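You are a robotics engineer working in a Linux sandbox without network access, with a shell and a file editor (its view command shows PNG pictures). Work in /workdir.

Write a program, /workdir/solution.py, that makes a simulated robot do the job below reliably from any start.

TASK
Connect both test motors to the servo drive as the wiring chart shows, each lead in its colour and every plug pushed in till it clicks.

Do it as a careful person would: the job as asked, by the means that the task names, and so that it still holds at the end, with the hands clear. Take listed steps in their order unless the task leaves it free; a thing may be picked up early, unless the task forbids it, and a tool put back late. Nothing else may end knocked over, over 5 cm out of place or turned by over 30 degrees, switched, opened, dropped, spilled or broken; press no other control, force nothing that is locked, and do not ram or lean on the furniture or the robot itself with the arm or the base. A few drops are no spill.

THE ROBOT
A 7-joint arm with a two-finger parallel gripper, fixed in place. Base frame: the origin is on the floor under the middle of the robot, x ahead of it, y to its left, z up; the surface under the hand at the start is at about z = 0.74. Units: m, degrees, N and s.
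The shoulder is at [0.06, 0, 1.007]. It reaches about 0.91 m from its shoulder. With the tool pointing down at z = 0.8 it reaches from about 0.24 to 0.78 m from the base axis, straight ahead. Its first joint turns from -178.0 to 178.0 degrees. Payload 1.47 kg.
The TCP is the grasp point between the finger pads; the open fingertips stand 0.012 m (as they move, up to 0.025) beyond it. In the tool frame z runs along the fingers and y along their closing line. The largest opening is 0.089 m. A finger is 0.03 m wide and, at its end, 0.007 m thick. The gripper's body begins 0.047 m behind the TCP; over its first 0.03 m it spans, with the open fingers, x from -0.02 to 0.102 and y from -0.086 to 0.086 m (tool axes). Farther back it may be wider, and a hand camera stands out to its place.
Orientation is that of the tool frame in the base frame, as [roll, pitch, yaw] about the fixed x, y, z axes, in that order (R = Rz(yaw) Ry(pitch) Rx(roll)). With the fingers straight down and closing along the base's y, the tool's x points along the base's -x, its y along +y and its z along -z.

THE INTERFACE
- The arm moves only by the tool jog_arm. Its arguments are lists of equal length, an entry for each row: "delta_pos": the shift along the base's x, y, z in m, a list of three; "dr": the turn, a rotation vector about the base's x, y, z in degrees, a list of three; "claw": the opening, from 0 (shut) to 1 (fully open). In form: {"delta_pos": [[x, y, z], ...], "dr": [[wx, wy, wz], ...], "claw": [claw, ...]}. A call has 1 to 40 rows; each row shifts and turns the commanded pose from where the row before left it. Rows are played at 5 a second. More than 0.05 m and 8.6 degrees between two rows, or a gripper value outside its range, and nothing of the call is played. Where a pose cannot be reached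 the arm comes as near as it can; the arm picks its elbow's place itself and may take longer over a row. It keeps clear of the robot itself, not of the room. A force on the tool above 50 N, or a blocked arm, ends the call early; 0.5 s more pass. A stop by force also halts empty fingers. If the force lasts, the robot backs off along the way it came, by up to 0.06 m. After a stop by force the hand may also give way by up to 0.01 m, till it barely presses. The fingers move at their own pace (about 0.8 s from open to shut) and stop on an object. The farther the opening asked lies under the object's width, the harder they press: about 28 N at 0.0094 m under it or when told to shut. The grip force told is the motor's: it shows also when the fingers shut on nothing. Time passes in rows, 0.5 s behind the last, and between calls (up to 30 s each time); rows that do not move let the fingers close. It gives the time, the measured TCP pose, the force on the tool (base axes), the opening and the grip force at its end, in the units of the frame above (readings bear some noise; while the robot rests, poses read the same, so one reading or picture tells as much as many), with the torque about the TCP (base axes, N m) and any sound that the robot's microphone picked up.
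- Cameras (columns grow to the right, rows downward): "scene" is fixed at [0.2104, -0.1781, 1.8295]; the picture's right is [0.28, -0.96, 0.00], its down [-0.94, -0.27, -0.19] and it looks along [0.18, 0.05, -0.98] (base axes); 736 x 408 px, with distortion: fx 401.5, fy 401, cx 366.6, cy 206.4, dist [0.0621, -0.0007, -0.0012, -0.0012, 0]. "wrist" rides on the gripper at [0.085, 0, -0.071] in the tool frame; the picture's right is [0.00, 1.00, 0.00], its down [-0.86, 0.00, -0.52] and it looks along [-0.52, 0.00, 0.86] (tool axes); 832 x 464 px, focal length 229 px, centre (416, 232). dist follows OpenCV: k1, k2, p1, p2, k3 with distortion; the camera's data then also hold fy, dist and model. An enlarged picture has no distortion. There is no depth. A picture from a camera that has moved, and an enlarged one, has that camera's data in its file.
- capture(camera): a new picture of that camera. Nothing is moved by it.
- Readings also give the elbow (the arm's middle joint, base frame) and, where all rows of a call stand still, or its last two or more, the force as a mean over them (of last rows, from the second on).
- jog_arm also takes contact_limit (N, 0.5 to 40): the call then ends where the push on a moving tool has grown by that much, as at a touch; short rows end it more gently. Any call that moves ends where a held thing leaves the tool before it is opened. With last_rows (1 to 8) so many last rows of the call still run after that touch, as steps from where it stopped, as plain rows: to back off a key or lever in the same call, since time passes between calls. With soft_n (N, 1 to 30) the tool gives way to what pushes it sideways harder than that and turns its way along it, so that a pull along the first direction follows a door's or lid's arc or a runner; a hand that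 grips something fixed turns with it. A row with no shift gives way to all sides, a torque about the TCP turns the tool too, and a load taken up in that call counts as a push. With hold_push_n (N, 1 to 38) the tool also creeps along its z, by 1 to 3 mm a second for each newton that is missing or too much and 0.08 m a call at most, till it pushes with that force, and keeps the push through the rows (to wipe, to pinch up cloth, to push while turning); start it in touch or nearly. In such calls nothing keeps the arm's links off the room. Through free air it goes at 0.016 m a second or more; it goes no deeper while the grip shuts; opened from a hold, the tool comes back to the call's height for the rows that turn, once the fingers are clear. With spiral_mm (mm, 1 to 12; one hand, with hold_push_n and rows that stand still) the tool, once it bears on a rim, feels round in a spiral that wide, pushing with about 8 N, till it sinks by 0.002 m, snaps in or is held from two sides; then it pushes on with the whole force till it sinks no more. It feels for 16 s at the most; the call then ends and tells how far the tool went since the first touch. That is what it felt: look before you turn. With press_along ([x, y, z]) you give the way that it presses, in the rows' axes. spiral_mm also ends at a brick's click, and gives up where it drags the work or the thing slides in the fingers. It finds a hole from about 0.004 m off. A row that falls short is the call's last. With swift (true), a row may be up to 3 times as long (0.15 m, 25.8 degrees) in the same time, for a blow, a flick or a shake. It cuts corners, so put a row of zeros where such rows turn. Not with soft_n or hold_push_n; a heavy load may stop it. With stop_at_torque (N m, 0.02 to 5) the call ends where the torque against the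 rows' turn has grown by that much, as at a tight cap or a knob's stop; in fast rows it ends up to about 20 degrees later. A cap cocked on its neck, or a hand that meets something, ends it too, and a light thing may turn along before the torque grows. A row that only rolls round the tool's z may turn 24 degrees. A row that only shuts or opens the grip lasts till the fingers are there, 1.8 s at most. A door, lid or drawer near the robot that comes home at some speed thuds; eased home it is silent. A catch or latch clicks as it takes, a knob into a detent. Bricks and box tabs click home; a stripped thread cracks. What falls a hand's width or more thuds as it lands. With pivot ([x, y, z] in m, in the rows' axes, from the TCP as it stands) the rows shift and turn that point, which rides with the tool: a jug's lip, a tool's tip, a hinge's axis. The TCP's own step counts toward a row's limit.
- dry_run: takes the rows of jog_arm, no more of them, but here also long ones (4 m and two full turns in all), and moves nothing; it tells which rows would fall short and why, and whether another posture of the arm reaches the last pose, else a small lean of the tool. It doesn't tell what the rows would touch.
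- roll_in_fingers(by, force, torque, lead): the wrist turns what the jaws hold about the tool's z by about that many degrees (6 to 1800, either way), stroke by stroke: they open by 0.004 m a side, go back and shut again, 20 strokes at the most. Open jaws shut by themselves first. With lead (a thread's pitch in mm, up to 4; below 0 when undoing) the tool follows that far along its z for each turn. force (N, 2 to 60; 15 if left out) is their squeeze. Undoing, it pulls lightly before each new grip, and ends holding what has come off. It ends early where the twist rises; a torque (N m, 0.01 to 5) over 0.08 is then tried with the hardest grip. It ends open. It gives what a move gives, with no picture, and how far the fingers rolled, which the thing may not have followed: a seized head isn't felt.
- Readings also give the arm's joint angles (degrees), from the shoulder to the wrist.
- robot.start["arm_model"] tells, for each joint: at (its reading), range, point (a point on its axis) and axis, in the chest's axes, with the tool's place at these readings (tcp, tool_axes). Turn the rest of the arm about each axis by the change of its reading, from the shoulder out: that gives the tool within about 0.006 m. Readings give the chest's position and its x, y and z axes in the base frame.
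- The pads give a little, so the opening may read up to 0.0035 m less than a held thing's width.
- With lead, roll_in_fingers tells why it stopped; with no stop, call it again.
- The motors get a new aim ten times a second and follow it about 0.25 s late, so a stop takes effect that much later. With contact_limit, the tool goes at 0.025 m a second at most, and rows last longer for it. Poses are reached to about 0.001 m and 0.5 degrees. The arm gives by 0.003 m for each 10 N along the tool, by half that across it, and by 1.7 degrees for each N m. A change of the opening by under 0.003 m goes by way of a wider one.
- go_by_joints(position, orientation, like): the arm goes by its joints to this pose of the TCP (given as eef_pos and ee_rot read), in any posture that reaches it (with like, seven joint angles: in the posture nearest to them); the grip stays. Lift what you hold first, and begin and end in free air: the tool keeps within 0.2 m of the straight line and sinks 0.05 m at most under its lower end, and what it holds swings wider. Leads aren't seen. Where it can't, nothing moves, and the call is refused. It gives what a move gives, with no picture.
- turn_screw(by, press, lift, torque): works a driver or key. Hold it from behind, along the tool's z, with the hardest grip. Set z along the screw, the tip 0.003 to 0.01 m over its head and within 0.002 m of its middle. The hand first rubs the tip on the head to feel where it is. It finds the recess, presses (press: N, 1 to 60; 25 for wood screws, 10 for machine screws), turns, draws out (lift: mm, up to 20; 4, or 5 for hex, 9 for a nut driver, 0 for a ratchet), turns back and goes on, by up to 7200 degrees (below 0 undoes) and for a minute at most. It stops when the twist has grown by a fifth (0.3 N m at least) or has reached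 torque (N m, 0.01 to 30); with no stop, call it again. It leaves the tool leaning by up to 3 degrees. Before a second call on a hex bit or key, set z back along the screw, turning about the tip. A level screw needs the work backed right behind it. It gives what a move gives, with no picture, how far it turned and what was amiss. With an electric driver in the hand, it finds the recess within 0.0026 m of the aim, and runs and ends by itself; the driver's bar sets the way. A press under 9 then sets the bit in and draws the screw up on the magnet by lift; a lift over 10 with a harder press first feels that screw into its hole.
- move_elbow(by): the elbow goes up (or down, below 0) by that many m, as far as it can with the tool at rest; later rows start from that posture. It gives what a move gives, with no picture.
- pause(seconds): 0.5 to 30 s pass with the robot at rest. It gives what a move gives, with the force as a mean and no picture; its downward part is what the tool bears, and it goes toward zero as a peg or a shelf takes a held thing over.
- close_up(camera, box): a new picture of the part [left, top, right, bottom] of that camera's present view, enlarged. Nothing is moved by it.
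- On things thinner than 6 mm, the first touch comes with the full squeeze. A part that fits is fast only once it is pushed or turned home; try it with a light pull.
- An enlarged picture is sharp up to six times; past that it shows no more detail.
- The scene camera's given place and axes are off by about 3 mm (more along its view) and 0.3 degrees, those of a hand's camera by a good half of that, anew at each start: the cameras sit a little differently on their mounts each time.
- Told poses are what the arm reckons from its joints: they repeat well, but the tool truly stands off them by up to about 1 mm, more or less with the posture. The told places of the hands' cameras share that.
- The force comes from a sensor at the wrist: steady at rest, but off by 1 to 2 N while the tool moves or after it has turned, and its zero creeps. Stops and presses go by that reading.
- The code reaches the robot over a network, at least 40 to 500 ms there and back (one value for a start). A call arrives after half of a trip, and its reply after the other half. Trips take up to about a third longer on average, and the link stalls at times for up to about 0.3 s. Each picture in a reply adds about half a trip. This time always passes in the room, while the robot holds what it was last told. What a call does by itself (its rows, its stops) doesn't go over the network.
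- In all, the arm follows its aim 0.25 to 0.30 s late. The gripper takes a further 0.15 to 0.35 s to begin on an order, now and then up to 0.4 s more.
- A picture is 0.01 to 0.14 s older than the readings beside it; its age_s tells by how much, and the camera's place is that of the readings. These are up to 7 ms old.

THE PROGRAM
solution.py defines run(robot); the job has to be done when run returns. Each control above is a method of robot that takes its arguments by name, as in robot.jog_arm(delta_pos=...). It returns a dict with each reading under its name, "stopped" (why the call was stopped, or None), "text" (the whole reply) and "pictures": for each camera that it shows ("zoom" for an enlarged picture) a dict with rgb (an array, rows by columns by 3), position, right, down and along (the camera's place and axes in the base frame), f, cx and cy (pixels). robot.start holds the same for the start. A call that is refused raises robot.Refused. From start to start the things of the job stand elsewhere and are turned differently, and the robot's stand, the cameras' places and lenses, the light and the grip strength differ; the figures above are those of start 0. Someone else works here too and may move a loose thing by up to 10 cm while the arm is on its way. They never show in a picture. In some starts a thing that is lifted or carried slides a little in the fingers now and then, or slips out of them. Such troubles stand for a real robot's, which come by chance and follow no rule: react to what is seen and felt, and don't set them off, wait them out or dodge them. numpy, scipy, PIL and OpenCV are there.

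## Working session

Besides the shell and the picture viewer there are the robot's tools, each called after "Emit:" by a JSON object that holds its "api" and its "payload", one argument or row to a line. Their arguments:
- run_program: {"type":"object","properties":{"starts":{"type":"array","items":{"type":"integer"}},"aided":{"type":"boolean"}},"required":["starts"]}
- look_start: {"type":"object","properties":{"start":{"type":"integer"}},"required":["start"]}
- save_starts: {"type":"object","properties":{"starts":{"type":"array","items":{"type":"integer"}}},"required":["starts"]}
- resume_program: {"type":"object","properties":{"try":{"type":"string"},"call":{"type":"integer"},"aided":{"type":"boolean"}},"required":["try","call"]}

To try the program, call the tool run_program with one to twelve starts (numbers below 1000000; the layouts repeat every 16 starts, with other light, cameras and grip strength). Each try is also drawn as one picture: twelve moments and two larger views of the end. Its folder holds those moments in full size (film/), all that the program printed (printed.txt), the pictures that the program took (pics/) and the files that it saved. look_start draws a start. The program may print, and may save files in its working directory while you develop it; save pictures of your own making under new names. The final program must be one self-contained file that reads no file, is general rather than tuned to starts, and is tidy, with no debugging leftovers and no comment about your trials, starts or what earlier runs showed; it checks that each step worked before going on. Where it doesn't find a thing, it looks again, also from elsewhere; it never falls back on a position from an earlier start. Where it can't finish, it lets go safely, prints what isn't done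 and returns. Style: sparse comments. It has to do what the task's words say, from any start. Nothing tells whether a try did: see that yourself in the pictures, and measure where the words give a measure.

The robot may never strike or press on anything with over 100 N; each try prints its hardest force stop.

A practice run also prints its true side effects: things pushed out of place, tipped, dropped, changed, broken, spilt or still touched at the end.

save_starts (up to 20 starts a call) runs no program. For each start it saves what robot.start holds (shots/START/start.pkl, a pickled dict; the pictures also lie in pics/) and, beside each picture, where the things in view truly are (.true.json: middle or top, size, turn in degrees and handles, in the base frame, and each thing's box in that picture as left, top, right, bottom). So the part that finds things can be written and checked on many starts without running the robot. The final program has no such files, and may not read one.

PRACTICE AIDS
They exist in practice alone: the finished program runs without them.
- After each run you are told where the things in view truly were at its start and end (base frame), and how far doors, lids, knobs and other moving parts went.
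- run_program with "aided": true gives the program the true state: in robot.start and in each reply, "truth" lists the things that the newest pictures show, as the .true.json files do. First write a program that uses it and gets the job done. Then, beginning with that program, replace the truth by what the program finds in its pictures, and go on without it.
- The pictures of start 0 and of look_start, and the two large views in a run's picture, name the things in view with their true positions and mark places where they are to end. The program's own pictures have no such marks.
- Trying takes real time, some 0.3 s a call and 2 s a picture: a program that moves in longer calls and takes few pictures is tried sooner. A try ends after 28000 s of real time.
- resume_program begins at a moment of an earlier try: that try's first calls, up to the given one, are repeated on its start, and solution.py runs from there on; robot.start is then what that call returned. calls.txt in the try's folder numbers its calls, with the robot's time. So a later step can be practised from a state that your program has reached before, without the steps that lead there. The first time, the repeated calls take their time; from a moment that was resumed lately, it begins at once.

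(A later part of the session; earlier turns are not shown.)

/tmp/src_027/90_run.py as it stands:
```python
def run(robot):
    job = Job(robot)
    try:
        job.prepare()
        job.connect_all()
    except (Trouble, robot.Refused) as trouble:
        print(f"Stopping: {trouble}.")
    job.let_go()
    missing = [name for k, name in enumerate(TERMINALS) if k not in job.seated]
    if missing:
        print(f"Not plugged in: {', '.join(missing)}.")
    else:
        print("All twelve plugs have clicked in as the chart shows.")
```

```bash
cd /workdir && cat src/00_head.py src/10_view.py src/20_arm.py src/30_rig.py
```

```text
"""Wires two test motors to a servo drive as the chart behind them shows.

Once the rig is found, all places are in the bench frame: its origin is on the
floor under the middle of the drive's front, x points into the sockets, y to
the left and z up.
"""
import itertools
from collections import defaultdict
from contextlib import suppress
from dataclasses import dataclass, replace
from functools import cache, cached_property

import cv2
import numpy as np
from scipy import ndimage, optimize, sparse
from scipy.sparse.csgraph import dijkstra
from scipy.spatial.distance import cdist, pdist
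from scipy.spatial.transform import Rotation

TABLE = 0.74
INWARD, LEFT, UP = np.eye(3)
SHOULDER = np.array([0.06, 0.0, 1.007])
REACH = 0.712
FULL_OPENING = 0.089
FINGERTIP = 0.025
CARRY_Z = TABLE + 0.085
CLEAR_Z = TABLE + 0.15

# log(R/G) and log(B/G), measured from the bench top's.
HUES = {"orange": (0.44, -0.56), "purple": (0.08, 0.55), "green": (-0.57, -0.32)}
BODY_RADIUS = {"orange": 0.0085, "purple": 0.0065, "green": 0.0065}
CABLE_RADIUS = {"orange": 0.003, "purple": 0.0024, "green": 0.0024}
STIFFNESS = {"orange": 0.7, "purple": 0.33, "green": 0.33}  # in units of a plug's friction on the bench
CABLE_LENGTH = 0.377
LINK = 0.005
JOINTS = 17
# Stations along a plug, from its middle.
BOOT_END, BODY_REAR, COLLAR, BODY_FRONT, PIN_TIP = -0.028, -0.016, 0.0094, 0.0175, 0.028
GRIP_STATIONS = (-0.006, -0.003, -0.01, -0.014)
# Ways to a grip: its station, the one at which the fingers come down, and their share of the opening there.
DIRECT_WAYS = [(station, station, 1.0) for station in GRIP_STATIONS]
SLIDING_WAYS = [(-0.013, -0.021, 1.0), (-0.006, 0.004, 1.0), (-0.013, -0.027, 1.0), (-0.006, 0.014, 1.0),
                (-0.006, 0.025, 1.0), (-0.006, 0.037, 0.6), (-0.006, 0.048, 0.15)]
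PINCH_OPENING = 0.014
SOCKET_HEIGHT = 0.042
RING_RADII = (0.00375, 0.00515)
TERMINALS = ["left PWR", "left BRK", "left ENC", "X1", "X2", "X3", "X4", "X5", "X6",
             "right PWR", "right BRK", "right ENC"]
DRIVE = range(3, 9)
PAIRINGS = (((0, 1), (2, 3)), ((0, 2), (1, 3)), ((0, 3), (1, 2)))


class Trouble(Exception):
    """A step that did not work."""


def unit(v):
    return np.asarray(v, float) / np.linalg.norm(v)


def wrap(degrees):
    return (degrees + 180.0) % 360.0 - 180.0


def bearing(v):
    return float(np.degrees(np.arctan2(v[1], v[0])))


def facing_rig(heading):
    """Of the two ways to set the fingers along a line, the one that keeps the camera away from the rig."""
    return heading if abs(heading) <= 100 else wrap(heading + 180)


def frame(heading, rise=0.0):
    """Columns: forward, left and up of something that points this way."""
    h, r = np.radians(heading), np.radians(rise)
    ch, sh, cr, sr = np.cos(h), np.sin(h), np.cos(r), np.sin(r)
    return np.array([[ch * cr, -sh, -ch * sr], [sh * cr, ch, -sh * sr], [sr, 0.0, cr]])


def sample(image, pixels):
    pixels = np.asarray(pixels, np.float32)
    rows = pixels.reshape(len(pixels), -1, 2)
    parts = [cv2.remap(image, rows[i:i + 30000], None, cv2.INTER_LINEAR) for i in range(0, len(rows), 30000)]
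    return np.concatenate(parts).reshape(pixels.shape[:-1])


# ---------------------------------------------------------------- pictures

def chroma(rgb):
    logs = np.log(np.asarray(rgb, np.float32) + 14.0)
    return np.stack([logs[..., 0] - logs[..., 1], logs[..., 2] - logs[..., 1]], -1)


def colour_scores(rgb, neutral):
    """For each lead colour a map that is near 1 on it and near 0 elsewhere."""
    c = chroma(rgb) - np.float32(neutral)
    scores = {}
    for name, (a, b) in HUES.items():
        along = c[..., 0] * a + c[..., 1] * b
        across = np.abs(c[..., 0] * b - c[..., 1] * a)
        scores[name] = np.clip((along - 0.7 * across) / (a * a + b * b), 0, 1)
    return scores


@dataclass
class Sheet:
    """A raster laid on a plane in space."""
    corner: np.ndarray
    across: np.ndarray
    down: np.ndarray
    size: tuple
    pitch: float

    @classmethod
    def spanning(cls, origin, across, down, columns, rows, pitch):
        corner = np.asarray(origin) + across * columns[0] + down * rows[0]
        size = (round((columns[1] - columns[0]) / pitch), round((rows[1] - rows[0]) / pitch))
        return cls(corner, across, down, size, pitch)

    def place(self, pixels):
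        return self.corner + np.asarray(pixels) @ np.array([self.across, self.down]) * self.pitch

    def pixel(self, places):
        return (np.asarray(places) - self.corner) @ np.array([self.across, self.down]).T / self.pitch


class View:
    def __init__(self, picture, turn=np.eye(3), origin=np.zeros(3)):
        self.rgb = np.ascontiguousarray(picture["rgb"], np.float32)
        self.grey = self.rgb.mean(2)
        self.position = turn.T @ (np.asarray(picture["position"]) - origin)
        axes = np.array([picture[k] for k in ("right", "down", "along")]) @ turn
        f = picture["f"]
        self.matrix = np.array([[f, 0, picture["cx"] - 0.5], [0, f, picture["cy"] - 0.5], [0, 0, 1]]) @ axes

    @cached_property
    def colours(self):
        """Colour scores against the picture's own light background."""
        coarse = cv2.resize(self.rgb, None, fx=0.125, fy=0.125, interpolation=cv2.INTER_AREA).reshape(-1, 3)
        light = coarse.min(1) > 0.7 * np.percentile(coarse.min(1), 90)
        return colour_scores(cv2.GaussianBlur(self.rgb, (0, 0), 0.6), np.median(chroma(coarse[light]), 0))

    @cached_property
    def dark(self):
        """Near 1 on black things."""
        level = cv2.GaussianBlur(self.rgb, (0, 0), 0.6).max(2) / np.percentile(self.grey, 85)
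        return np.clip((0.68 - level) / 0.2, 0, 1) * np.clip(1.6 - 3 * np.max(list(self.colours.values()), 0), 0, 1)

    def bridge_glare(self, colour):
        """Counts light streaks that have the colour to their left and right as being of it."""
        tint = self.colours[colour]
        on_grey = np.average(tint, weights=self.dark + 1e-6)
        bridged = cv2.morphologyEx(tint, cv2.MORPH_CLOSE, np.ones((1, 101), np.uint8)) - 3 * on_grey
        self.colours[colour] = np.maximum(tint, bridged * (1 - self.dark))

    def project(self, places):
        q = (np.asarray(places) - self.position) @ self.matrix.T
        return q[..., :2] / q[..., 2:]

    def at_height(self, pixels, z):
        rays = np.c_[pixels, np.ones(len(pixels))] @ np.linalg.inv(self.matrix).T
        rays = rays[rays[:, 2] < -0.05]
        return self.position + rays * ((z - self.position[2]) / rays[:, 2:])

    def places_of(self, colour, z):
        """Where things of this colour lie, taken to be at this height."""
        mask = cv2.erode((self.colours[colour] > 0.5).astype(np.uint8), np.ones((3, 3), np.uint8))[::2, ::2]
        return self.at_height(2.0 * np.argwhere(mask)[:, ::-1], z)

    def flatten(self, image, sheet, outside=0.0):
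        """The image as it falls on the sheet."""
        h = self.matrix @ np.array([sheet.across * sheet.pitch, sheet.down * sheet.pitch,
                                    sheet.corner - self.position]).T
        flat = cv2.warpPerspective(image, h, sheet.size, flags=cv2.INTER_LINEAR | cv2.WARP_INVERSE_MAP,
                                   borderValue=(outside,) * 3)
        flat[np.add.outer(np.arange(sheet.size[1]) * h[2, 1], np.arange(sheet.size[0]) * h[2, 0]) < -h[2, 2]] = outside
        return flat


def meeting_point(places, directions):
    """The point nearest to several lines."""
    across = [np.eye(3) - np.outer(unit(d), unit(d)) for d in directions]
    return np.linalg.solve(sum(across), sum(a @ p for a, p in zip(across, places)))


def peaks(score, spacing, floor):
    """Pixels of the local maxima, best first."""
    score = score.copy()
    while True:
        _, value, _, pixel = cv2.minMaxLoc(score)
        if value < floor:
            return
        yield np.array(pixel), value
        cv2.circle(score, pixel, int(spacing), floor - 1.0, -1)


def routes(cost, ends):
    """For each pair of end pixels, the cost and the pixels of the cheapest way between them."""
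    rows, columns = cost.shape
    index = np.arange(cost.size).reshape(cost.shape)
    pairs = ((index[:, :-1], index[:, 1:], 1.0), (index[:-1], index[1:], 1.0),
             (index[:-1, :-1], index[1:, 1:], 1.414), (index[:-1, 1:], index[1:, :-1], 1.414))
    first = np.concatenate([a.ravel() for a, _, _ in pairs])
    second = np.concatenate([b.ravel() for _, b, _ in pairs])
    length = np.concatenate([np.full(a.size, k) for a, _, k in pairs])
    graph = sparse.csr_matrix((length * (cost.flat[first] + cost.flat[second]) / 2, (first, second)),
                              shape=(cost.size, cost.size))
    nodes = [index[row, column] for column, row in np.clip(np.round(ends), 0, [columns - 1, rows - 1]).astype(int)]
    distance, before = dijkstra(graph, directed=False, indices=nodes[:-1], return_predecessors=True)
    found = {}
    for i, j in itertools.combinations(range(len(nodes)), 2):
        way = [nodes[j]]
        while way[-1] != nodes[i]:
            way.append(before[i, way[-1]])
        found[i, j] = (distance[i, nodes[j]], np.array(np.divmod(way[::-1], columns))[::-1].T)
    return found


# ---------------------------------------------------------------- the arm

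TOOL_IN_HAND = np.diag([-1.0, 1.0, -1.0])
CAMERA = np.array([-0.085, 0.0, 0.071])
SIGHT = unit(np.array([0.015, 0.0, -0.02]) - CAMERA)  # toward a held plug


class Arm:
    """Moves and looks in the bench frame. A hand frame is forward, left, up, with the camera behind."""

    def __init__(self, robot):
        self.robot = robot
        self.turn, self.origin = np.eye(3), np.zeros(3)
        self.camera_shift = np.zeros(3)
        self.reading = robot.start
        self.sounds = ""
        self.opening = min(self.width, FULL_OPENING)
        self.aim, self.aim_hand = self.position, self.hand

    @property
    def position(self):
        return self.turn.T @ (np.array(self.reading["eef_pos"]) - self.origin)

    @property
    def hand(self):
        tool = Rotation.from_euler("xyz", self.reading["ee_rot"], degrees=True).as_matrix()
        return self.turn.T @ tool @ TOOL_IN_HAND

    @property
    def width(self):
        return self.reading["grip_width"]

    @property
    def force(self):
        return self.turn.T @ np.array(self.reading["contact_force"])

    @property
    def fell_short(self):
        return "out of reach" in self.reading["text"]

    @property
    def shoulder(self):
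        return self.turn.T @ (SHOULDER - self.origin)

    @property
    def side(self):
        """1 if the wrist is wound for work on the left, -1 for the right."""
        return 1 if self.reading["joint angles"][6] < 0 else -1

    def rebase(self, origin, heading):
        turn, origin = frame(heading), np.array([origin[0], origin[1], 0.0])
        self.aim, self.aim_hand = turn.T @ (self.aim - origin), turn.T @ self.aim_hand
        self.origin, self.turn = self.origin + self.turn @ origin, self.turn @ turn

    def _rows(self, poses, step, turn_step):
        shifts, turns = [], []
        position, hand = self.aim, self.aim_hand
        for goal, goal_hand in poses:
            shift = self.turn @ (np.asarray(goal) - position)
            turn = self.turn @ Rotation.from_matrix(goal_hand @ hand.T).as_rotvec(degrees=True)
            count = int(max(np.linalg.norm(shift) / step, np.linalg.norm(turn) / turn_step)) + 1
            shifts += [(shift / count).tolist()] * count
            turns += [(turn / count).tolist()] * count
            position, hand = np.asarray(goal), goal_hand
        return shifts, turns

    def can_follow(self, poses):
        shifts, turns = self._rows(poses, 0.3, 45.0)
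        reply = self.robot.dry_run(delta_pos=shifts, dr=turns, claw=[self.opening / FULL_OPENING] * len(shifts))
        return "fall short" not in reply["text"]

    def move(self, goal=None, hand=None, opening=None, step=0.04, limit=None, free=True):
        """A straight move, ended by a push of limit newtons. True if it ran to its end."""
        goal = self.aim if goal is None else np.array(goal, float)
        hand = self.aim_hand if hand is None else hand
        if opening is not None:
            self.opening = opening
        shifts, turns = self._rows([(goal, hand)], step, 8.0)
        guard = {} if limit is None else {"contact_limit": limit}
        for i in range(0, len(shifts), 40):
            rows = shifts[i:i + 40]
            self.reading = self.robot.jog_arm(delta_pos=rows, dr=turns[i:i + 40],
                                              claw=[self.opening / FULL_OPENING] * len(rows), **guard)
            self.sounds += "".join(line for line in self.reading["text"].splitlines() if line.startswith("heard"))
            if self.fell_short:
                self.aim, self.aim_hand = self.position, self.hand
                return False
            if self.reading["stopped"]:
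                way = (goal - self.aim) / max(np.linalg.norm(goal - self.aim), 1e-6)
                self.aim = self.aim + way * (way @ (self.position - self.aim))
                self.aim_hand = self.hand if np.linalg.norm(np.sum(turns, 0)) > 1.0 else hand
                return False
        self.aim, self.aim_hand = goal, hand
        if free:
            self._track()
        return True

    def _track(self):
        """Rows count from the commanded pose, which is never told: follow it by the readings in free air."""
        miss = self.position - self.aim
        twist = Rotation.from_matrix(self.hand @ self.aim_hand.T).as_rotvec()
        gain = 1.0 if np.linalg.norm(miss) > 0.002 or np.linalg.norm(twist) > 0.015 else 0.25
        self.aim = self.aim + gain * miss
        self.aim_hand = Rotation.from_rotvec(gain * twist).as_matrix() @ self.aim_hand

    def grip(self, opening):
        self.move(opening=opening, free=False)

    def heard(self, *names):
        return any(name in self.sounds for name in names)

    def rise(self, z):
        if self.aim[2] < z - 0.002:
            self.move([*self.aim[:2], z], step=0.025)

    def wind(self, side, heading=0.0, afresh=False):
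        """Winds the wrist for one side, with the elbow out to the other, where it spares the last joint."""
        joints = self.reading["joint angles"]
        if side == self.side and joints[1] > 10 and 15 < joints[2] * side < 130 and not afresh:
            return
        home = self.shoulder + 0.43 * frame(heading)[:, 0]
        self.rise(TABLE + 0.17)
        swing = wrap(heading - bearing(self.aim - self.shoulder))
        if np.linalg.norm(self.aim - home) > 0.03 and abs(swing) < 70:
            self.move(home, frame(swing) @ self.aim_hand)
        tool = self.turn @ frame(heading + 18 * side) @ TOOL_IN_HAND
        base = heading + bearing(self.turn[:, 0])
        for goal in home + np.outer((0.0, -0.02, 0.02, -0.04, 0.04, -0.06, 0.06), UP):
            with suppress(self.robot.Refused):
                self.reading = self.robot.go_by_joints(
                    position=(self.turn @ goal + self.origin).tolist(),
                    orientation=Rotation.from_matrix(tool).as_euler("xyz", degrees=True).tolist(),
                    like=[base - 80 * side, 36, 95 * side, 115, -35 * side, 75, -172 * side])
                self.aim, self.aim_hand = goal, frame(heading + 18 * side)
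                self._track()
                return
            log('   refused')  # DEV
        raise Trouble("the arm found no way to another posture")

    def look(self, centre=(416, 232), zoom=1.0):
        """A picture from the hand, enlarged about a pixel of the whole view."""
        half = np.array([416.0, 232.0]) / zoom
        centre = np.clip(centre, half, np.array([832, 464]) - half)
        box = np.round(np.r_[centre - half, centre + half]).astype(int).tolist()
        view = View(self.robot.close_up(camera="wrist", box=box)["pictures"]["zoom"], self.turn, self.origin)
        view.position = view.position + self.hand @ self.camera_shift
        return view

    def pixel_of(self, place):
        """Roughly where a place shows in the hand camera's whole view."""
        ray = self.hand.T @ (np.asarray(place) - self.position) - CAMERA
        depth = ray @ [0.517, 0, -0.856]
        return np.array([416 + 229 * ray[1] / depth, 232 + 229 * (ray @ [0.856, 0, 0.517]) / depth])

    def look_at(self, place, zoom):
        return self.look(self.pixel_of(place), zoom)

    def calibrate(self):
        """Finds how the camera sits on its mount from the corners of the open fingertips."""
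        self.camera_shift = np.zeros(3)
        view = self.look((416, 272), 3.0)
        ahead, left, up = self.hand.T
        corners, rays = [], []
        for side in (1, -1):
            corner = self.position - 0.0157 * ahead + side * (self.width / 2 + 0.007) * left - 0.0094 * up
            sheet = Sheet.spanning(corner, -side * left, up, (-0.008, 0.014), (-0.011, 0.02), 0.0001)
            flat = cv2.GaussianBlur(np.log(view.flatten(view.rgb.max(2), sheet) + 20), (0, 0), 2.0)
            drop_up, drop_in = (np.clip(-g, 0, None) for g in np.gradient(flat))
            score = np.sqrt(np.abs(cv2.blur(drop_up, (36, 1), anchor=(0, 0))[:-100, 10:-50]
                                   * cv2.blur(drop_in, (1, 80), anchor=(0, 0))[20:-80, :-60]))
            _, value, _, pixel = cv2.minMaxLoc(score)
            if value < 0.07:
                raise Trouble("the fingertips do not stand out in the picture")
            corners.append(corner)
            rays.append(sheet.place(pixel) - view.position)
            log('corner', value, self.hand.T @ (sheet.place(pixel) - corner))  # DEV
        camera = meeting_point(corners, rays)
        if np.linalg.norm(np.cross(corners[0] - camera, unit(rays[0]))) > 0.001:
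            raise Trouble("the fingertips were not made out")
        self.camera_shift = self.hand.T @ (camera - view.position)
        log('shift', self.camera_shift)  # DEV


# ---------------------------------------------------------------- the rig

def bearing_of_leads(views):
    """The direction from the shoulder in which the purple and orange things lie."""
    found = []
    for view in views:
        scores = colour_scores(cv2.GaussianBlur(view.rgb, (0, 0), 0.7), (0.09, -0.07))
        for name, weight in (("purple", 3), ("orange", 1)):
            pixels = np.argwhere((scores[name] > 0.6) & (view.grey > 60))[:, ::-1]
            offsets = (view.at_height(pixels, TABLE) - SHOULDER)[:, :2]
            offsets = offsets[np.linalg.norm(offsets, axis=1) < 0.85]
            found += [np.unique(np.round(offsets / 0.02), axis=0)] * weight
    cells = np.concatenate(found)
    return bearing(cells.mean(0)) if len(cells) > 60 else None


def find_front(view, guess):
    """The foot of the row of dark housings: how much of it shows, its middle and the heading into it."""
    grey = view.grey.copy()
    grey[265:] = np.nan
    best = (0.0, None, None)
    for heading in guess + np.arange(-45, 45.1, 0.5):
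        ahead, left, _ = frame(heading).T
        sheet = Sheet.spanning([*SHOULDER[:2], TABLE], ahead, left, (0.35, 0.8), (-0.75, 0.75), 0.003)
        flat = np.log(view.flatten(grey, sheet, np.nan) + 10)
        steps = np.lib.stride_tricks.sliding_window_view(flat, 26, axis=1)
        drop = np.minimum(steps[..., :2].mean(2) - steps[..., 3:5].mean(2),
                          steps[..., :2].mean(2) - steps[..., 5:].mean(2))
        edge = np.clip(np.nan_to_num(drop) / 0.6, 0, 1)
        column = int(edge.sum(0).argmax())
        solid = ndimage.binary_opening(ndimage.uniform_filter1d(edge[:, column], 9) > 0.35, np.ones(20))
        runs, count = ndimage.label(ndimage.binary_closing(solid, np.ones(30)))
        if not count:
            continue
        rows = np.flatnonzero(runs == np.bincount(runs)[1:].argmax() + 1)
        if edge[rows, column].sum() > best[0] and len(rows) * sheet.pitch > 0.4:
            best = (edge[rows, column].sum(), sheet.place([column + 2.2, rows.mean()]), heading)
            front_len = len(rows) * sheet.pitch  # DEV
    if best[1] is None:
        raise Trouble("the drive and the motors are not in view")
    log('front', *best, front_len)  # DEV
    return best


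def read_chart(view):
    """The connections as (colour, terminal, terminal), with the twelve terminals counted from the left."""
    behind = int(view.project([0.03, 0.0, TABLE + 0.07])[1])
    paper = view.rgb[max(behind, 0):]
    middle = paper[:, 300:532].reshape(-1, 3)
    neutral = np.median(chroma(middle[middle.min(1) > np.percentile(middle.min(1), 60)]), 0)
    scores = colour_scores(cv2.GaussianBlur(paper, (0, 0), 0.7), neutral + (0.04, -0.06))
    thickness = {name: ndimage.distance_transform_edt(s > 0.45).astype(np.float32) for name, s in scores.items()}
    radius = float(np.median([t.max() for t in thickness.values()]))
    dots = [(name, pixel) for name, t in thickness.items() for pixel, _ in peaks(t, 3 * radius + 1, 0.6 * radius + 0.5)]
    if not 12 <= len(dots) <= 60:
        raise Trouble("the chart's terminals are not in view")
    places = np.array([pixel for _, pixel in dots], float)
    rows = [np.flatnonzero(np.abs((places - a) @ unit([a[1] - b[1], b[0] - a[0]])) < 0.8 * radius)
            for a, b in itertools.combinations(places, 2) if np.linalg.norm(a - b) > 10 * radius]
    row = sorted(max(rows, key=len, default=[]), key=lambda i: -places[i, 0])
    wiring = []
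    for name, score in scores.items():
        terminals = [k for k, i in enumerate(row) if dots[i][0] == name]
        if len(terminals) != 4:
            raise Trouble(f"the chart's {name} terminals were not made out")
        line = cv2.dilate(score, np.ones((2, 2), np.uint8))[::2, ::2] > 0.35
        ways = routes(np.where(line, 0.02, 1.0), places[[row[k] for k in terminals]] / 2)
        for i, j in min(PAIRINGS, key=lambda pairing: sum(ways[pair][0] for pair in pairing)):
            if (terminals[i] in DRIVE) == (terminals[j] in DRIVE):
                raise Trouble(f"a {name} line of the chart was not followed from a motor to the drive")
            wiring.append((name, terminals[i], terminals[j]))
    return wiring


def find_rings(view, slope, depth):
    """The light rims of the sockets, where they fall on the upright plane x = slope * y + depth."""
    centre = [slope * view.position[1] + depth, view.position[1], TABLE + SOCKET_HEIGHT]
    sheet = Sheet.spanning(centre, unit([slope, 1.0, 0.0]), UP, (-0.16, 0.16), (-0.017, 0.017), 0.0002)
    flat = np.log(view.flatten(view.grey, sheet, 60.0) + 20)
    ridge = cv2.GaussianBlur(flat, (0, 0), 1.0) - cv2.GaussianBlur(flat, (0, 0), 4.0)
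    y, x = np.mgrid[-32:33, -32:33] * sheet.pitch
    sector = (np.floor(np.arctan2(y, x) / np.pi * 6) % 12).astype(int)
    fits = []
    for radius in RING_RADII:
        rim = np.exp(-0.5 * ((np.hypot(x, y) - radius) / 0.0002) ** 2).astype(np.float32)
        arcs = [cv2.filter2D(ridge, -1, rim * (sector == k) / rim[sector == k].sum()) for k in range(12)]
        fits.append(np.exp(np.mean(np.log(np.clip(arcs, 0.001, None)), 0)))
    fits = np.array(fits)
    fits[:, :28] = fits[:, -28:] = 0.0
    return [(sheet.place(pixel), fits[:, pixel[1], pixel[0]].argmax() == 1)
            for pixel, _ in peaks(fits.max(0), 0.03 / sheet.pitch, 0.07)]


@dataclass
class Socket:
    mouth: np.ndarray
    wide: bool

    def as_seen_in(self, view):
        """Moved to where this picture shows its rim: the arm's readings differ a little from posture to posture."""
        rims = [place for place, _ in find_rings(view, 0.0, 0.0)]
        return next((replace(self, mouth=rim) for rim in rims if np.linalg.norm(rim - self.mouth) < 0.008), self)


def find_sockets(views, slope, depth):
    """The sockets near that plane that show in two pictures or more, from the left."""
    sightings = [(place, wide, view.position) for view in views for place, wide in find_rings(view, slope, depth)]
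    sightings.sort(key=lambda sighting: -sighting[0][1])
    breaks = [0] + [i for i in range(1, len(sightings)) if sightings[i - 1][0][1] - sightings[i][0][1] > 0.012]
    found = []
    for start, end in zip(breaks, breaks[1:] + [len(sightings)]):
        groups = (itertools.combinations(sightings[start:end], size) for size in range(end - start, 1, -1))
        for group in itertools.chain.from_iterable(groups):
            mouth = meeting_point([eye for _, _, eye in group], [place - eye for place, _, eye in group])
            miss = max(np.linalg.norm(np.cross(mouth - eye, unit(place - eye))) for place, _, eye in group)
            if miss < 0.0015 and abs(mouth[2] - TABLE - SOCKET_HEIGHT) < 0.008:
                log('socket', mouth, len(group), miss)  # DEV
                sight = mouth - np.mean([eye for _, _, eye in group], 0)
                found.append((mouth, sight / sight[2], np.mean([wide for _, wide, _ in group]) > 0.5))
                break
    # All stand at one height, which tells their distances better than the pictures do.
    heights = [mouth[2] for mouth, _, _ in found]
    return [Socket(mouth + sight * (np.median(heights) - mouth[2]), wide) for mouth, sight, wide in found]


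def front_plane(sockets):
    """The slope and the depth of the upright plane through the sockets."""
    x, y, _ = np.transpose([socket.mouth for socket in sockets])
    return np.polyfit(y, x, 1)


def map_sockets(views):
    """The twelve sockets from the left, from pictures taken along the rig."""
    sockets = max((find_sockets(views, 0.0, depth) for depth in (0.0, 0.012, -0.012)), key=len)
    if len(sockets) > 3:
        sockets = find_sockets(views, *front_plane(sockets))
    if len(sockets) != len(TERMINALS):
        raise Trouble(f"{len(sockets)} sockets were seen instead of {len(TERMINALS)}")
    return sockets
```

```bash
cd /workdir && cat src/40_plug.py && cat src/70_job.py src/90_run.py | head -420
```

```text
# ---------------------------------------------------------------- plugs

CIRCLE = np.array([[0.0, np.cos(a), np.sin(a)] for a in np.linspace(0, 2 * np.pi, 32, endpoint=False)])


@dataclass(eq=False)
class Plug:
    colour: str
    centre: np.ndarray
    heading: float
    rise: float = 0.0
    terminal: int | None = None

    @classmethod
    def seated_in(cls, socket, colour, terminal=None):
        return cls(colour, socket.mouth - BODY_FRONT * INWARD, 0.0, 0.0, terminal)

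    @property
    def axes(self):
        return frame(self.heading, self.rise)

    @property
    def radius(self):
        return BODY_RADIUS[self.colour]

    def at(self, station):
        return self.centre + np.multiply.outer(station, self.axes[:, 0])

    def moved(self, turn, shift):
        axis = turn @ self.axes[:, 0]
        return Plug(self.colour, turn @ self.centre + shift, bearing(axis), np.degrees(np.arcsin(axis[2])))

    def nudged(self, by):
        """Shifted forward and to the left, and turned."""
        return replace(self, centre=self.centre + frame(self.heading) @ [by[0], by[1], 0], heading=self.heading + by[2])

    def resembles(self, other):
        return self.colour == other.colour and np.linalg.norm(self.at(BOOT_END) - other.at(BOOT_END)) < 0.02

    def outline(self):
        """Points along its flanks and its axis."""
        body = self.at(np.linspace(BODY_REAR, BODY_FRONT, 8))
        flank = self.radius * self.axes[:, 1]
        return np.vstack([body + flank, body - flank, self.at(np.linspace(BOOT_END, PIN_TIP, 12))])

    def parts(self):
        """Its convex parts, each as what it looks like and the (station, radius) of its circles."""
        r, cable = self.radius + 0.0005, CABLE_RADIUS[self.colour]
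        return (("colour", ((BOOT_END - 0.005, cable), (BOOT_END, cable))),
                ("black", ((BOOT_END, cable + 0.0007), (BODY_REAR, r - 0.003))),
                ("colour", ((BODY_REAR, r - 0.0018), (BODY_REAR + 0.002, r), (COLLAR, r))),
                ("metal", ((COLLAR, r), (BODY_FRONT - 0.001, r))),
                ("metal", ((BODY_FRONT, 0.47 * r), (PIN_TIP, 0.47 * r))))


class Evidence:
    """How well a plug's pose explains the part of a picture around a first guess."""
    INK = {"colour": (255, 0, 0), "black": (0, 255, 0), "metal": (0, 0, 0)}

    def __init__(self, view, guess, gap):
        self.view, self.gap = view, gap
        box = view.project(np.vstack([guess.at(s) + 0.02 * CIRCLE @ guess.axes.T for s in (-0.045, 0.035)]))
        self.corner = np.clip(box.min(0), 0, [830, 462]).astype(int)
        end = np.maximum(box.max(0).astype(int), self.corner + 2)
        crop = np.s_[self.corner[1]:end[1], self.corner[0]:end[0]]
        tint = view.colours[guess.colour][crop]
        edge = np.maximum(0.55 * cv2.dilate(tint, np.ones((5, 5), np.uint8)), 0.22)
        own = np.clip(2.5 * (tint / edge - 1), -1, 1)
        hidden = np.max([s[crop] for name, s in view.colours.items() if name != guess.colour], 0) > 0.4
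        black = np.minimum(1.4 * view.dark[crop] - 0.7, -own)
        self.weights = np.dstack([own, black, 0 * own]) * ~hidden[..., None] / np.float32(255)
        self.area = max(float(self.draw(guess).sum()) / 255, 50.0)

    def draw(self, plug):
        canvas = np.zeros(self.weights.shape, np.uint8)
        axes = plug.axes
        eye = (self.view.position - plug.centre) @ axes[:, 0]
        for look, circles in sorted(plug.parts(), key=lambda part: -max(part[1][0][0] - eye, eye - part[1][-1][0])):
            points = np.vstack([radius * CIRCLE + [station, 0, 0] for station, radius in circles])
            points[:, 1] = points[:, 1].clip(-self.gap / 2, self.gap / 2)
            pixels = self.view.project(plug.centre + points @ axes.T) - self.corner
            outward = pixels - pixels.mean(0)
            pixels -= 0.6 * np.clip(outward / (0.3 * np.abs(outward).max(0)), -1, 1)  # OpenCV draws that much wider
            cv2.fillConvexPoly(canvas, cv2.convexHull(np.int32(pixels * 64)), self.INK[look], cv2.LINE_AA, 6)
        return canvas

    def score(self, plug):
        return float(np.vdot(self.weights, self.draw(plug).astype(np.float32))) / self.area


def fit_plug(views, pose_of, steps, starts, stiffness=0.0, gap=FULL_OPENING):
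    """The plug pose_of(values) that fits the pictures best, and how well: near 1 if it is plainly there.

    stiffness holds the values back, and gap is how much of the plug's width shows between the fingers.
    """
    steps = np.asarray(steps, float)
    evidence = [Evidence(view, pose_of(0 * steps), gap) for view in views]

    def misfit(x):
        plug = pose_of(x * steps)
        return np.sum(stiffness * np.abs(x)) - np.mean([e.score(plug) for e in evidence])

    x = min((np.asarray(start) / steps for start in starts), key=misfit)
    for size in (1.0, -0.4):
        simplex = np.vstack([x, x + size * np.eye(len(x))])
        x = optimize.minimize(misfit, x, method="Nelder-Mead",
                              options={"initial_simplex": simplex, "xatol": 0.02, "fatol": 2e-4, "maxfev": 300}).x
    return pose_of(x * steps), min(e.score(pose_of(x * steps)) for e in evidence)


# ---------------------------------------------------------------- the job

def retry(step, variants):
    """Runs step with one variant after the other until it works."""
    for variant in variants[:-1]:
        try:
            return step(variant)
        except Trouble as trouble:
            print(f"Looking again: {trouble}.")
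    return step(variants[-1])


@dataclass
class Grip:
    position: np.ndarray
    hand: np.ndarray
    opening: float
    entry: np.ndarray
    entry_opening: float


class Job:
    def __init__(self, robot):
        self.robot, self.arm = robot, Arm(robot)
        self.wiring, self.sockets, self.leads = [], [], []
        self.seated, self.doubted = {}, set()
        self.attempts, self.tried_holds, self.phantoms = defaultdict(list), [], []

    # ---- getting to know the rig

    def prepare(self):
        arm = self.arm
        guess = bearing_of_leads([View(picture) for picture in self.robot.start["pictures"].values()])
        if guess is None:
            guess = bearing(arm.position - SHOULDER)
        arm.grip(FULL_OPENING)
        arm.rebase(*retry(self.find_rig, [guess + turn for turn in (0, -30, 30, -65, 65)]))
        self.wiring = retry(self.look_at_chart, [(0.0, 2.4), (0.08, 1.9), (-0.08, 1.9), (0.0, 3.0)])
        log('wiring', self.wiring)  # DEV
        try:
            retry(self.calibrate, [(-0.2, 0.0), (-0.22, 0.05), (-0.18, -0.05), (-0.25, 0.1)])
        except Trouble as trouble:
            print(f"Going by the camera's told place: {trouble}.")
        sockets = retry(self.look_at_sockets, [(0.32, 7), (0.38, 10), (0.4, 13)])
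        slope, depth = front_plane(sockets)
        y = np.mean([sockets[k].mouth[1] for k in DRIVE])
        middle, heading = np.array([slope * y + depth, y, 0.0]), bearing([1.0, -slope])
        arm.rebase(middle, heading)
        log('offplane', np.array([(s.mouth - middle) @ frame(heading)[:, 0] for s in sockets]))  # DEV
        self.sockets = [Socket((s.mouth - middle) @ frame(heading) * [0, 1, 1], s.wide) for s in sockets]
        log('mouths', np.array([s.mouth for s in self.sockets]))  # DEV

    def find_rig(self, guess):
        arm = self.arm
        arm.wind(arm.side, guess, afresh=True)
        arm.move(SHOULDER + 0.38 * frame(guess)[:, 0] + 0.08 * UP, frame(guess, 18))
        _, middle, heading = first = find_front(arm.look(), guess)
        arm.move(middle - 0.16 * frame(heading)[:, 0] + 0.33 * UP, frame(heading, 14))
        return max(first, find_front(arm.look(), heading), key=lambda front: front[0])[1:]

    def look_at_chart(self, variant):
        y, zoom = variant
        self.arm.move([-0.11, y, TABLE + 0.42], frame(0, 30))
        return read_chart(self.arm.look_at([0.2, 0.0, TABLE + 0.14], zoom))

    def calibrate(self, place):
        self.arm.move([*place, CLEAR_Z - 0.03], frame(0))
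        self.arm.calibrate()

    def look_at_front(self, y, zoom):
        arm = self.arm
        place = drawn_in([-0.03, y, CLEAR_Z - 0.025], arm.shoulder, 0.69)
        if bearing(place - arm.shoulder) * arm.side < -15:
            arm.wind(-arm.side)
        arm.move(place, frame(0), FULL_OPENING)
        return arm.look_at([0.0, y, TABLE + SOCKET_HEIGHT], zoom)

    def look_at_sockets(self, variant):
        span, stops = variant
        sockets = map_sockets([self.look_at_front(y, 2.0) for y in self.arm.side * np.linspace(span, -span, stops)])
        for colour, *terminals in self.wiring:
            if any(sockets[k].wide != (colour == "orange") for k in terminals):
                raise Trouble(f"a socket for the {colour} plugs seems to be of another size")
        return sockets

    # ---- looking over the leads

    def plug_wanted_in(self, terminal):
        colour = next(wire[0] for wire in self.wiring if terminal in wire[1:])
        return Plug.seated_in(self.sockets[terminal], colour, terminal)

    def survey(self, y):
        arm = self.arm
        arm.rise(CLEAR_Z - 0.02)
        arm.wind(arm.side if (y - arm.shoulder[1]) * arm.side > -0.1 else -arm.side)
        arm.move(drawn_in([-0.125, y, TABLE + 0.36], arm.shoulder, 0.57), frame(0, -12), FULL_OPENING, step=0.045)
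        first, last = (arm.pixel_of([-0.1, edge, TABLE])[0] for edge in (-0.62, 0.62))
        columns = {min(first + 238, 416), max(last - 238, 416)}
        return Survey([arm.look((column, 0), 1.75) for column in sorted(columns)])

    def look_over(self, side):
        """Finds all the leads, from further places for as long as a cable is not followed in full."""
        best = {colour: (np.inf, []) for colour in HUES}
        for y in side * np.array([0.17, 0.03, 0.3, -0.15]):
            survey = self.survey(y)
            if not best["orange"][1]:
                self.doubted |= {k for k in range(len(TERMINALS))
                                 if survey.shows(self.plug_wanted_in(k)) != (k in self.seated)}
            for colour in HUES:
                if best[colour][0] > 0.5:
                    seated = [plug for plug in self.seated.values() if plug.colour == colour]
                    connections = [wire[1:] for wire in self.wiring if wire[0] == colour]
                    leads = survey.trace(colour, seated, connections, self.phantoms)
                    doubt = max((lead.doubt * (len(lead.seated) < 2) for lead in leads), default=np.inf)
                    best[colour] = min(best[colour], (doubt, leads), key=lambda found: found[0])
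            self.leads = [lead for _, leads in best.values() for lead in leads]
            dev_survey(self, survey)  # DEV
            if all(doubt <= 0.5 for doubt, _ in best.values()):
                break

    def inspect(self, terminals):
        """Looks closely at these sockets. Gives the plugs that stick in one without having clicked home."""
        slack = []
        for first in sorted({k - k % 3 for k in terminals}, reverse=self.arm.side < 0):
            view = self.look_at_front(self.sockets[first + 1].mouth[1], 3.2)
            for terminal in range(first, first + 3):
                home = self.plug_wanted_in(terminal)
                plug, score = fit_plug([view], home.nudged, (0.001, 0.001, 2.0),
                                       [(-gap, 0, 0) for gap in np.arange(0, 0.011, 0.002)])
                gap = (home.centre - plug.centre) @ home.axes[:, 0]
                log('   inspect', TERMINALS[terminal], gap, score, terminal in self.seated)  # DEV
                if score < 0.3 or gap > 0.0035:
                    self.seated.pop(terminal, None)
                if score >= 0.3 and terminal not in self.seated:
                    slack.append(plug)
        return slack

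    # ---- taking a plug

    def wind_for(self, poses):
        """Winds the wrist to the side that leaves it most play in these (place, heading) poses, above all the first."""
        arm = self.arm

        def merit(side):
            spare = [play(*pose, arm.shoulder, side) for pose in poses]
            return min(spare) if spare[0] > 5 else spare[0] - 360

        arm.wind(arm.side if merit(arm.side) >= min(15, merit(-arm.side)) else -arm.side)
        if poses[0][1] * arm.side < -50:
            arm.rise(CLEAR_Z + 0.02)
            arm.move(hand=frame(-50 * arm.side))

    def look_down_on(self, place, heading, opening):
        """A close picture from straight above."""
        arm = self.arm
        above, heading = np.r_[place[:2], CLEAR_Z], np.clip(heading, -100, 100)
        tilt = 0.0
        while tilt < 30 and lean_needed(above + 0.085 * frame(heading)[:, 0], arm.shoulder) > tilt:
            tilt += 5.0
        hand = frame(heading, tilt)
        goal = above - (hand @ CAMERA) * [1, 1, 0]
        while lean_needed(goal, arm.shoulder) > 0.6 * tilt:
            goal = goal - 0.005 * frame(bearing(goal - arm.shoulder))[:, 0]
        arm.move(goal, hand, opening)
        return arm.look_at(place, 3.0)

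    def hover(self, place, heading):
        """Brings the fingers over the place."""
        arm, above = self.arm, np.r_[place[:2], CARRY_Z + 0.01]
        hand = leaning_hand(above, heading, arm.shoulder)
        arm.move(np.r_[place[:2], CLEAR_Z - 0.01], hand)
        if not hand_is_clear(above, hand, arm.opening, []):
            above[2] = CLEAR_Z - 0.02
        if not arm.move(above, hand):
            raise Trouble("the hand could not get above it")

    def examine(self, plug, skew):
        """The plug's exact pose, and what lies around it as seen from above."""
        middle = plug.at(GRIP_STATIONS[0])
        top = self.look_down_on(middle, plug.heading + skew, opening_for(plug, skew))
        self.hover(middle, plug.heading + skew)
        starts = [(a, b, 0, 0, 0) for a in (-0.008, -0.004, 0, 0.004, 0.008) for b in (-0.008, -0.004, 0, 0.004, 0.008)]
        exact, score = fit_plug([top, self.arm.look_at(middle, 3.0)],
                                lambda v: Plug(plug.colour, plug.centre + v[:3], plug.heading + v[3], v[4]),
                                (0.002, 0.002, 0.002, 5.0, 4.0), starts)
        dev_truth(self, 'examine', exact, score)  # DEV
        if score < 0.2:
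            self.phantoms.append(plug)
            raise Trouble("it is no longer where it was seen")
        points = [other.outline() for lead in self.leads for other in lead.ends if other is not plug]
        for colour in HUES:
            seen = top.places_of(colour, exact.centre[2])
            if colour == plug.colour:
                local = (seen - exact.centre) @ frame(exact.heading)
                seen = seen[(np.abs(local[:, 1]) > plug.radius + 0.0025) | (np.abs(local[:, 0]) > 0.045)]
            points.append(seen)
        return exact, np.vstack(points)

    def plan_grip(self, plug, skew, socket, obstacles, ways, least_room):
        """The best of these ways to grip the plug, or None if none leaves the fingers that much room."""
        shoulder, heading, opening, best = self.arm.shoulder, plug.heading + skew, opening_for(plug, skew), (-1.0, None)
        # The plug must be level at the socket, so a pitch that the hand needs there is taken on now.
        pitch = max(pitch_of(leaning_hand(place + 0.02 * UP, way, shoulder)) for place, way in
                    ((plug.centre, heading), (socket.mouth - 0.016 * INWARD, 0.0)))
        for rank, (station, entry, share) in enumerate(ways):
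            if entry > station and crossing(plug, obstacles, station - 0.008, entry) is not None:
                continue  # that would draw a cable away from the rig, and perhaps its plug out
            middle, run_up = plug.at(station + 0.0003 * pitch), (entry - station) * frame(plug.heading)[:, 0]
            hand = leaning_hand(middle + 0.02 * UP, heading, shoulder, pitch)
            lowest = TABLE + 0.0008 + FINGERTIP * hand[2, 2] + np.abs(hand[2, :2]) @ [0.015, opening / 2 + 0.007]
            position = middle + max(FINGERTIP - 0.007, (lowest - middle[2]) / hand[2, 2]) * hand[:, 2]
            room = room_for_fingers(middle + run_up, heading, share * opening, obstacles)
            clear = all(hand_is_clear(place, hand, opening, self.seated.values())
                        for place in (position, position + run_up))
            log('   room', entry, room, clear, hand[2])  # DEV
            worth = min(room, 0.003) - 0.00015 * rank
            if clear and room >= least_room and worth > best[0] and abs(hand[2, 1]) < 0.09:
                best = (worth, Grip(position, hand, opening, position + run_up, share * opening))
        return best[1]

    def slide(self, plug, grip):
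        """Moves the open fingers along the plug, spreading them if a neighbour draws it along. Gives its pose now."""
        arm, axes, offset = self.arm, frame(plug.heading), grip.position - plug.centre
        starts = [(*shift, 0) for shift in lattice(np.arange(-0.02, 0.021, 0.004), (-0.004, 0, 0.004))]
        for stride in range(8):
            now, score = fit_plug([arm.look_at(plug.centre, 2.5)], plug.nudged, (0.003, 0.002, 5.0), starts)
            log('   slid', (now.centre - plug.centre) @ axes, now.heading - plug.heading, score)  # DEV
            if score > 0.3 and np.linalg.norm(now.centre - plug.centre) > 0.003:
                plug = now
                if stride and hand_is_clear(arm.aim, grip.hand, grip.opening + 0.02, self.seated.values()):
                    arm.grip(grip.opening + 0.02)
                    arm.grip(grip.opening + 0.005)
            along, aside, _ = (plug.centre + offset - arm.aim) @ axes
            shifts = aside * axes[:, 1], np.clip(along, -0.02, 0.02) * axes[:, 0]
            if abs(along) < 0.002 + 0.001 * stride:
                break
            if not all(arm.move(arm.aim + shift, step=0.003, limit=5.0, free=False) for shift in shifts):
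                break
        if abs((plug.centre + offset - arm.position) @ axes[:, 0]) > 0.012:
            raise Trouble("the fingers could not get alongside it")
        return plug

    def pick(self, plug, grip):
        """Grips the plug, if need be after easing its neighbours aside. Gives its pose in the hand."""
        arm = self.arm
        arm.move(np.r_[grip.entry[:2], arm.aim[2]], grip.hand, grip.entry_opening)
        arm.move(grip.entry, step=0.005, limit=6.0, free=False)
        if arm.position[2] - grip.entry[2] > plug.radius - 0.002:
            raise Trouble("the fingers met something on their way down")
        if grip.entry_opening < grip.opening:
            arm.grip(grip.opening)
        if not np.allclose(grip.entry, grip.position):
            log('   slide', (grip.entry - grip.position) @ plug.axes[:, 0])  # DEV
            plug = self.slide(plug, grip)
        arm.grip(0.0)
        if abs(arm.width + 0.0005 - 2 * plug.radius) > 0.002:
            raise Trouble(f"the fingers closed to {arm.width * 1000:.1f} mm")
        held = plug.moved(arm.hand.T, -arm.hand.T @ arm.position)
        return Plug(plug.colour, held.centre * [1, 0, 1], 0.0, held.rise)

    def check_grip(self, plug):
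        if self.arm.width < 2 * plug.radius - 0.004:
            raise Trouble("it slipped out of the fingers")

    def lift(self, plug, grip, obstacles):
        """Lifts a gripped plug, having first drawn its nose out from under whatever lies across it."""
        arm, ahead = self.arm, frame(plug.heading)[:, 0]
        station = crossing(plug, obstacles, (grip.entry - plug.centre) @ ahead, PIN_TIP + 0.008)
        if station is not None:
            log('   back out', station)  # DEV
            arm.move(arm.aim + 0.002 * UP, free=False)
            arm.move(arm.aim - (PIN_TIP + 0.015 - max(station, 0.0)) * ahead, step=0.005, limit=5.0, free=False)
        arm.move(np.r_[arm.aim[:2], CARRY_Z], step=0.005, limit=7.0)
        self.check_grip(plug)

    def let_go(self):
        """Opens the fingers, low over the bench if they hold something, and rises."""
        arm = self.arm
        if arm.opening == 0.0 and arm.width > 0.002:
            arm.move(np.r_[min(arm.aim[0], -0.06), arm.aim[1], TABLE + FINGERTIP + 0.003],
                     step=0.005, limit=6.0, free=False)
        if arm.opening == 0.0:
            arm.grip(arm.width + 0.01)
        # A bent cable sticks between fingers that stand close, so they open as far as they may on the way up.
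        for opening, z in ((0.03, CARRY_Z - 0.03), (0.05, CARRY_Z + 0.01), (FULL_OPENING, TABLE + 0.23)):
            if opening > arm.opening and hand_is_clear(arm.aim, arm.aim_hand, opening, self.seated.values()):
                arm.grip(opening)
            self.withdraw(z)

    def withdraw(self, z):
        """Rises, and gives way to a cable that has caught on a finger until it drops off."""
        arm = self.arm
        for _ in range(6):
            if arm.aim[2] > z - 0.002 or arm.move(np.r_[arm.aim[:2], z], step=0.005, limit=3.5) or arm.fell_short:
                return
            log('   snag', arm.force)  # DEV
            way = unit(arm.force * [1, 1, 0] + [0.5, 0, 0])
            for shift in (0.025 * way - 0.015 * UP, 0.025 * way, 0.025 * way * [0, 1, 0]):
                goal = np.maximum(arm.aim + shift, [-1, -1, TABLE + FINGERTIP + 0.02])
                if hand_is_clear(goal, arm.aim_hand, arm.opening, self.seated.values()):
                    arm.move(goal, step=0.01, free=False)
                    break

    def lay_down(self, lead, end, held):
        """Puts the plug on a free place, pointing at the rig as nearly as its cable and the wrist allow."""
        arm = self.arm
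        rests = plan_rest(lead, end, self.leads, arm.position, arm.shoulder, arm.side)
        arm.rise(CARRY_Z)
        for rest, share in itertools.product(rests[:8], (0.7, 1.0)):
            hand = frame(share * rest.heading, np.clip(-held.rise, -5, 15))
            above = np.r_[(rest.centre - hand @ held.centre)[:2], CARRY_Z]
            if arm.can_follow([(above, hand), (above - 0.06 * UP, hand)]):
                log('   rest', rest.centre, rest.heading, share)  # DEV
                arm.move(above, hand, step=0.01, limit=10.0)
                break
        self.let_go()

    def pull_free(self, lead, end, fussy):
        """Draws a buried or hemmed-in plug into the open by its cable; unless fussy, a neighbour may come along."""
        arm, colour = self.arm, lead.ends[end].colour
        place, heading, shift, turn = plan_pull(lead, end, self.leads, arm.shoulder, self.tried_holds)
        self.tried_holds.append(place)
        arm.rise(CLEAR_Z)
        self.wind_for([(place, heading), (place + shift, heading + turn)])
        left = frame(heading)[:, 1]
        views = [self.look_down_on(place + aside * left, heading, PINCH_OPENING)
                 for aside in (np.copysign(0.045, (arm.shoulder - place) @ left), 0.0)]
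        place, heading = fit_cable(views, colour, place, heading)
        foreign = np.vstack([views[-1].places_of(other, place[2]) for other in HUES if other != colour])
        log('   pinch', place, heading, room_for_fingers(place, heading, PINCH_OPENING, foreign))  # DEV
        if fussy and room_for_fingers(place, heading, PINCH_OPENING, foreign) < -0.004:
            raise Trouble("another cable lies too close to its own")
        self.hover(place, heading)
        arm.move(np.r_[place[:2], FINGERTIP + max(place[2] - 0.012, TABLE + 0.0005)], step=0.005, limit=6.0, free=False)
        arm.grip(0.0)
        if not 0.002 < arm.width < 0.012:
            raise Trouble(f"the fingers closed to {arm.width * 1000:.1f} mm on its cable")
        arm.move(arm.aim + 0.006 * UP, step=0.005, free=False)
        arm.move(arm.aim + shift, frame(turn) @ arm.aim_hand, step=0.005, limit=5.0, free=False)
        self.let_go()

    # ---- plugging in

    def pose_at(self, socket, held, gap):
        """The hand's pose that holds the pin's tip this far in front of the socket."""
        hand = leaning_hand(socket.mouth + [-0.016, 0, 0.02], 0.0, self.arm.shoulder, -held.rise)
        return socket.mouth - gap * INWARD - hand @ held.at(PIN_TIP), hand

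    def look_in_hand(self, held, socket):
        """The plug's pose between the fingers as it is now, and the socket as the same picture shows it."""
        arm = self.arm
        self.check_grip(held)
        view = arm.look((416, 295), 3.4)
        view.bridge_glare(held.colour)
        position, hand = arm.position, arm.hand

        def pose_of(v):
            slid = v[0] - np.clip(v[0], -0.001, 0.001)  # a plain shift is likelier lengthwise than up or down
            centre = held.centre + v[0] * np.cross(SIGHT, LEFT) + (v[1] + slid) * SIGHT + v[3] * LEFT
            return Plug(held.colour, centre, 0.0, held.rise + v[2]).moved(hand, position)

        starts = [(a, 0, tilt, 0) for a in np.arange(-0.01, 0.0101, 0.002) for tilt in (-20, -10, 0, 10, 20)]
        plug, score = fit_plug([view], pose_of, (0.001, 0.002, 3.0, 0.0005), starts, np.array([0, 0.025, 0.002, 0]),
                               arm.width - 0.0005)
        dev_truth(self, 'inhand', plug, score)  # DEV
        log('   held moved', (plug.moved(hand.T, -hand.T @ position).centre - held.centre), held.rise, plug.moved(hand.T, -hand.T @ position).rise)  # DEV
        if score < 0.35:
            raise Trouble("it does not lie properly between the fingers")
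        log('   rim', socket.as_seen_in(view).mouth - socket.mouth)  # DEV
        return plug.moved(hand.T, -hand.T @ position), socket.as_seen_in(view)

    def push_home(self, socket, held):
        """Pushes the pin in. Gives whether it clicked, and how deep it seems to have gone."""
        arm = self.arm
        position, hand = self.pose_at(socket, held, 0.004)
        arm.move(position, hand, step=0.005)
        self.heed_sounds()
        arm.move(position + 0.022 * INWARD, step=0.002, limit=18.0, free=False)
        depth = (arm.position + arm.hand @ held.at(PIN_TIP) - socket.mouth) @ INWARD
        if depth > 0.004 and not arm.heard("snap", "click"):
            arm.move(arm.aim + 0.015 * INWARD, step=0.001, limit=28.0, free=False)
        log('   depth', depth, arm.force, arm.sounds)  # DEV
        return depth > 0.004 and arm.heard("snap", "click"), depth

    def insert(self, terminal, held):
        """Plugs in what the hand holds in front of the socket, and lets go of it."""
        arm, socket, felt = self.arm, self.sockets[terminal], None
        for nudge in (0.0, 0.0, 0.002, -0.002):
            held, socket = self.look_in_hand(held, socket)
            if felt is not None:
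                # The picture leaves the distance along the line of sight open; the touch on the housing tells it.
                held.centre = held.centre + SIGHT * np.clip((felt - held.at(PIN_TIP)[0]) / SIGHT[0], -0.007, 0.007)
            nearly_home = self.pose_at(socket, held, BODY_FRONT - PIN_TIP + 0.003)
            if abs(held.rise) > 28 or not hand_is_clear(*nearly_home, arm.width, []):
                raise Trouble("it has shifted too far in the fingers")
            clicked, depth = self.push_home(replace(socket, mouth=socket.mouth + nudge * UP), held)
            if clicked:
                self.seated[terminal] = self.plug_wanted_in(terminal)
                arm.move(arm.position + 0.0005 * INWARD, free=False)
                arm.grip(2 * held.radius + 0.01)
                arm.move(arm.aim + [-0.003, 0, 0.07], step=0.02)
                return
            felt = held.at(PIN_TIP)[0] - depth if depth < 0.004 else None
            arm.move(*self.pose_at(socket, held, 0.012), step=0.005)
        raise Trouble("it did not go in as it was held")

    def carry(self, socket, held):
        arm = self.arm
        position, hand = self.pose_at(socket, held, 0.012)
        above = np.r_[position[:2], CARRY_Z]
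        if not arm.can_follow([(above, hand), (position, hand), self.pose_at(socket, held, -0.015)]):
            raise Trouble("the wrist cannot turn it to the socket in one go")
        if not (arm.move(above, hand, step=0.01, limit=10.0) and arm.move(position, step=0.005, limit=10.0)):
            raise Trouble("it was held back on the way to the socket")

    def work_on(self, lead, end):
        plug, socket, attempts = lead.ends[end], self.sockets[lead.goals[end]], self.attempts[lead.goals[end]]
        skew = skew_for(plug, socket, in_the_way(lead, end, self.leads), self.arm.shoulder)
        log('   skew', skew)  # DEV
        self.wind_for([(plug.centre, plug.heading + skew), (socket.mouth - 0.03 * INWARD, 0.0)])
```

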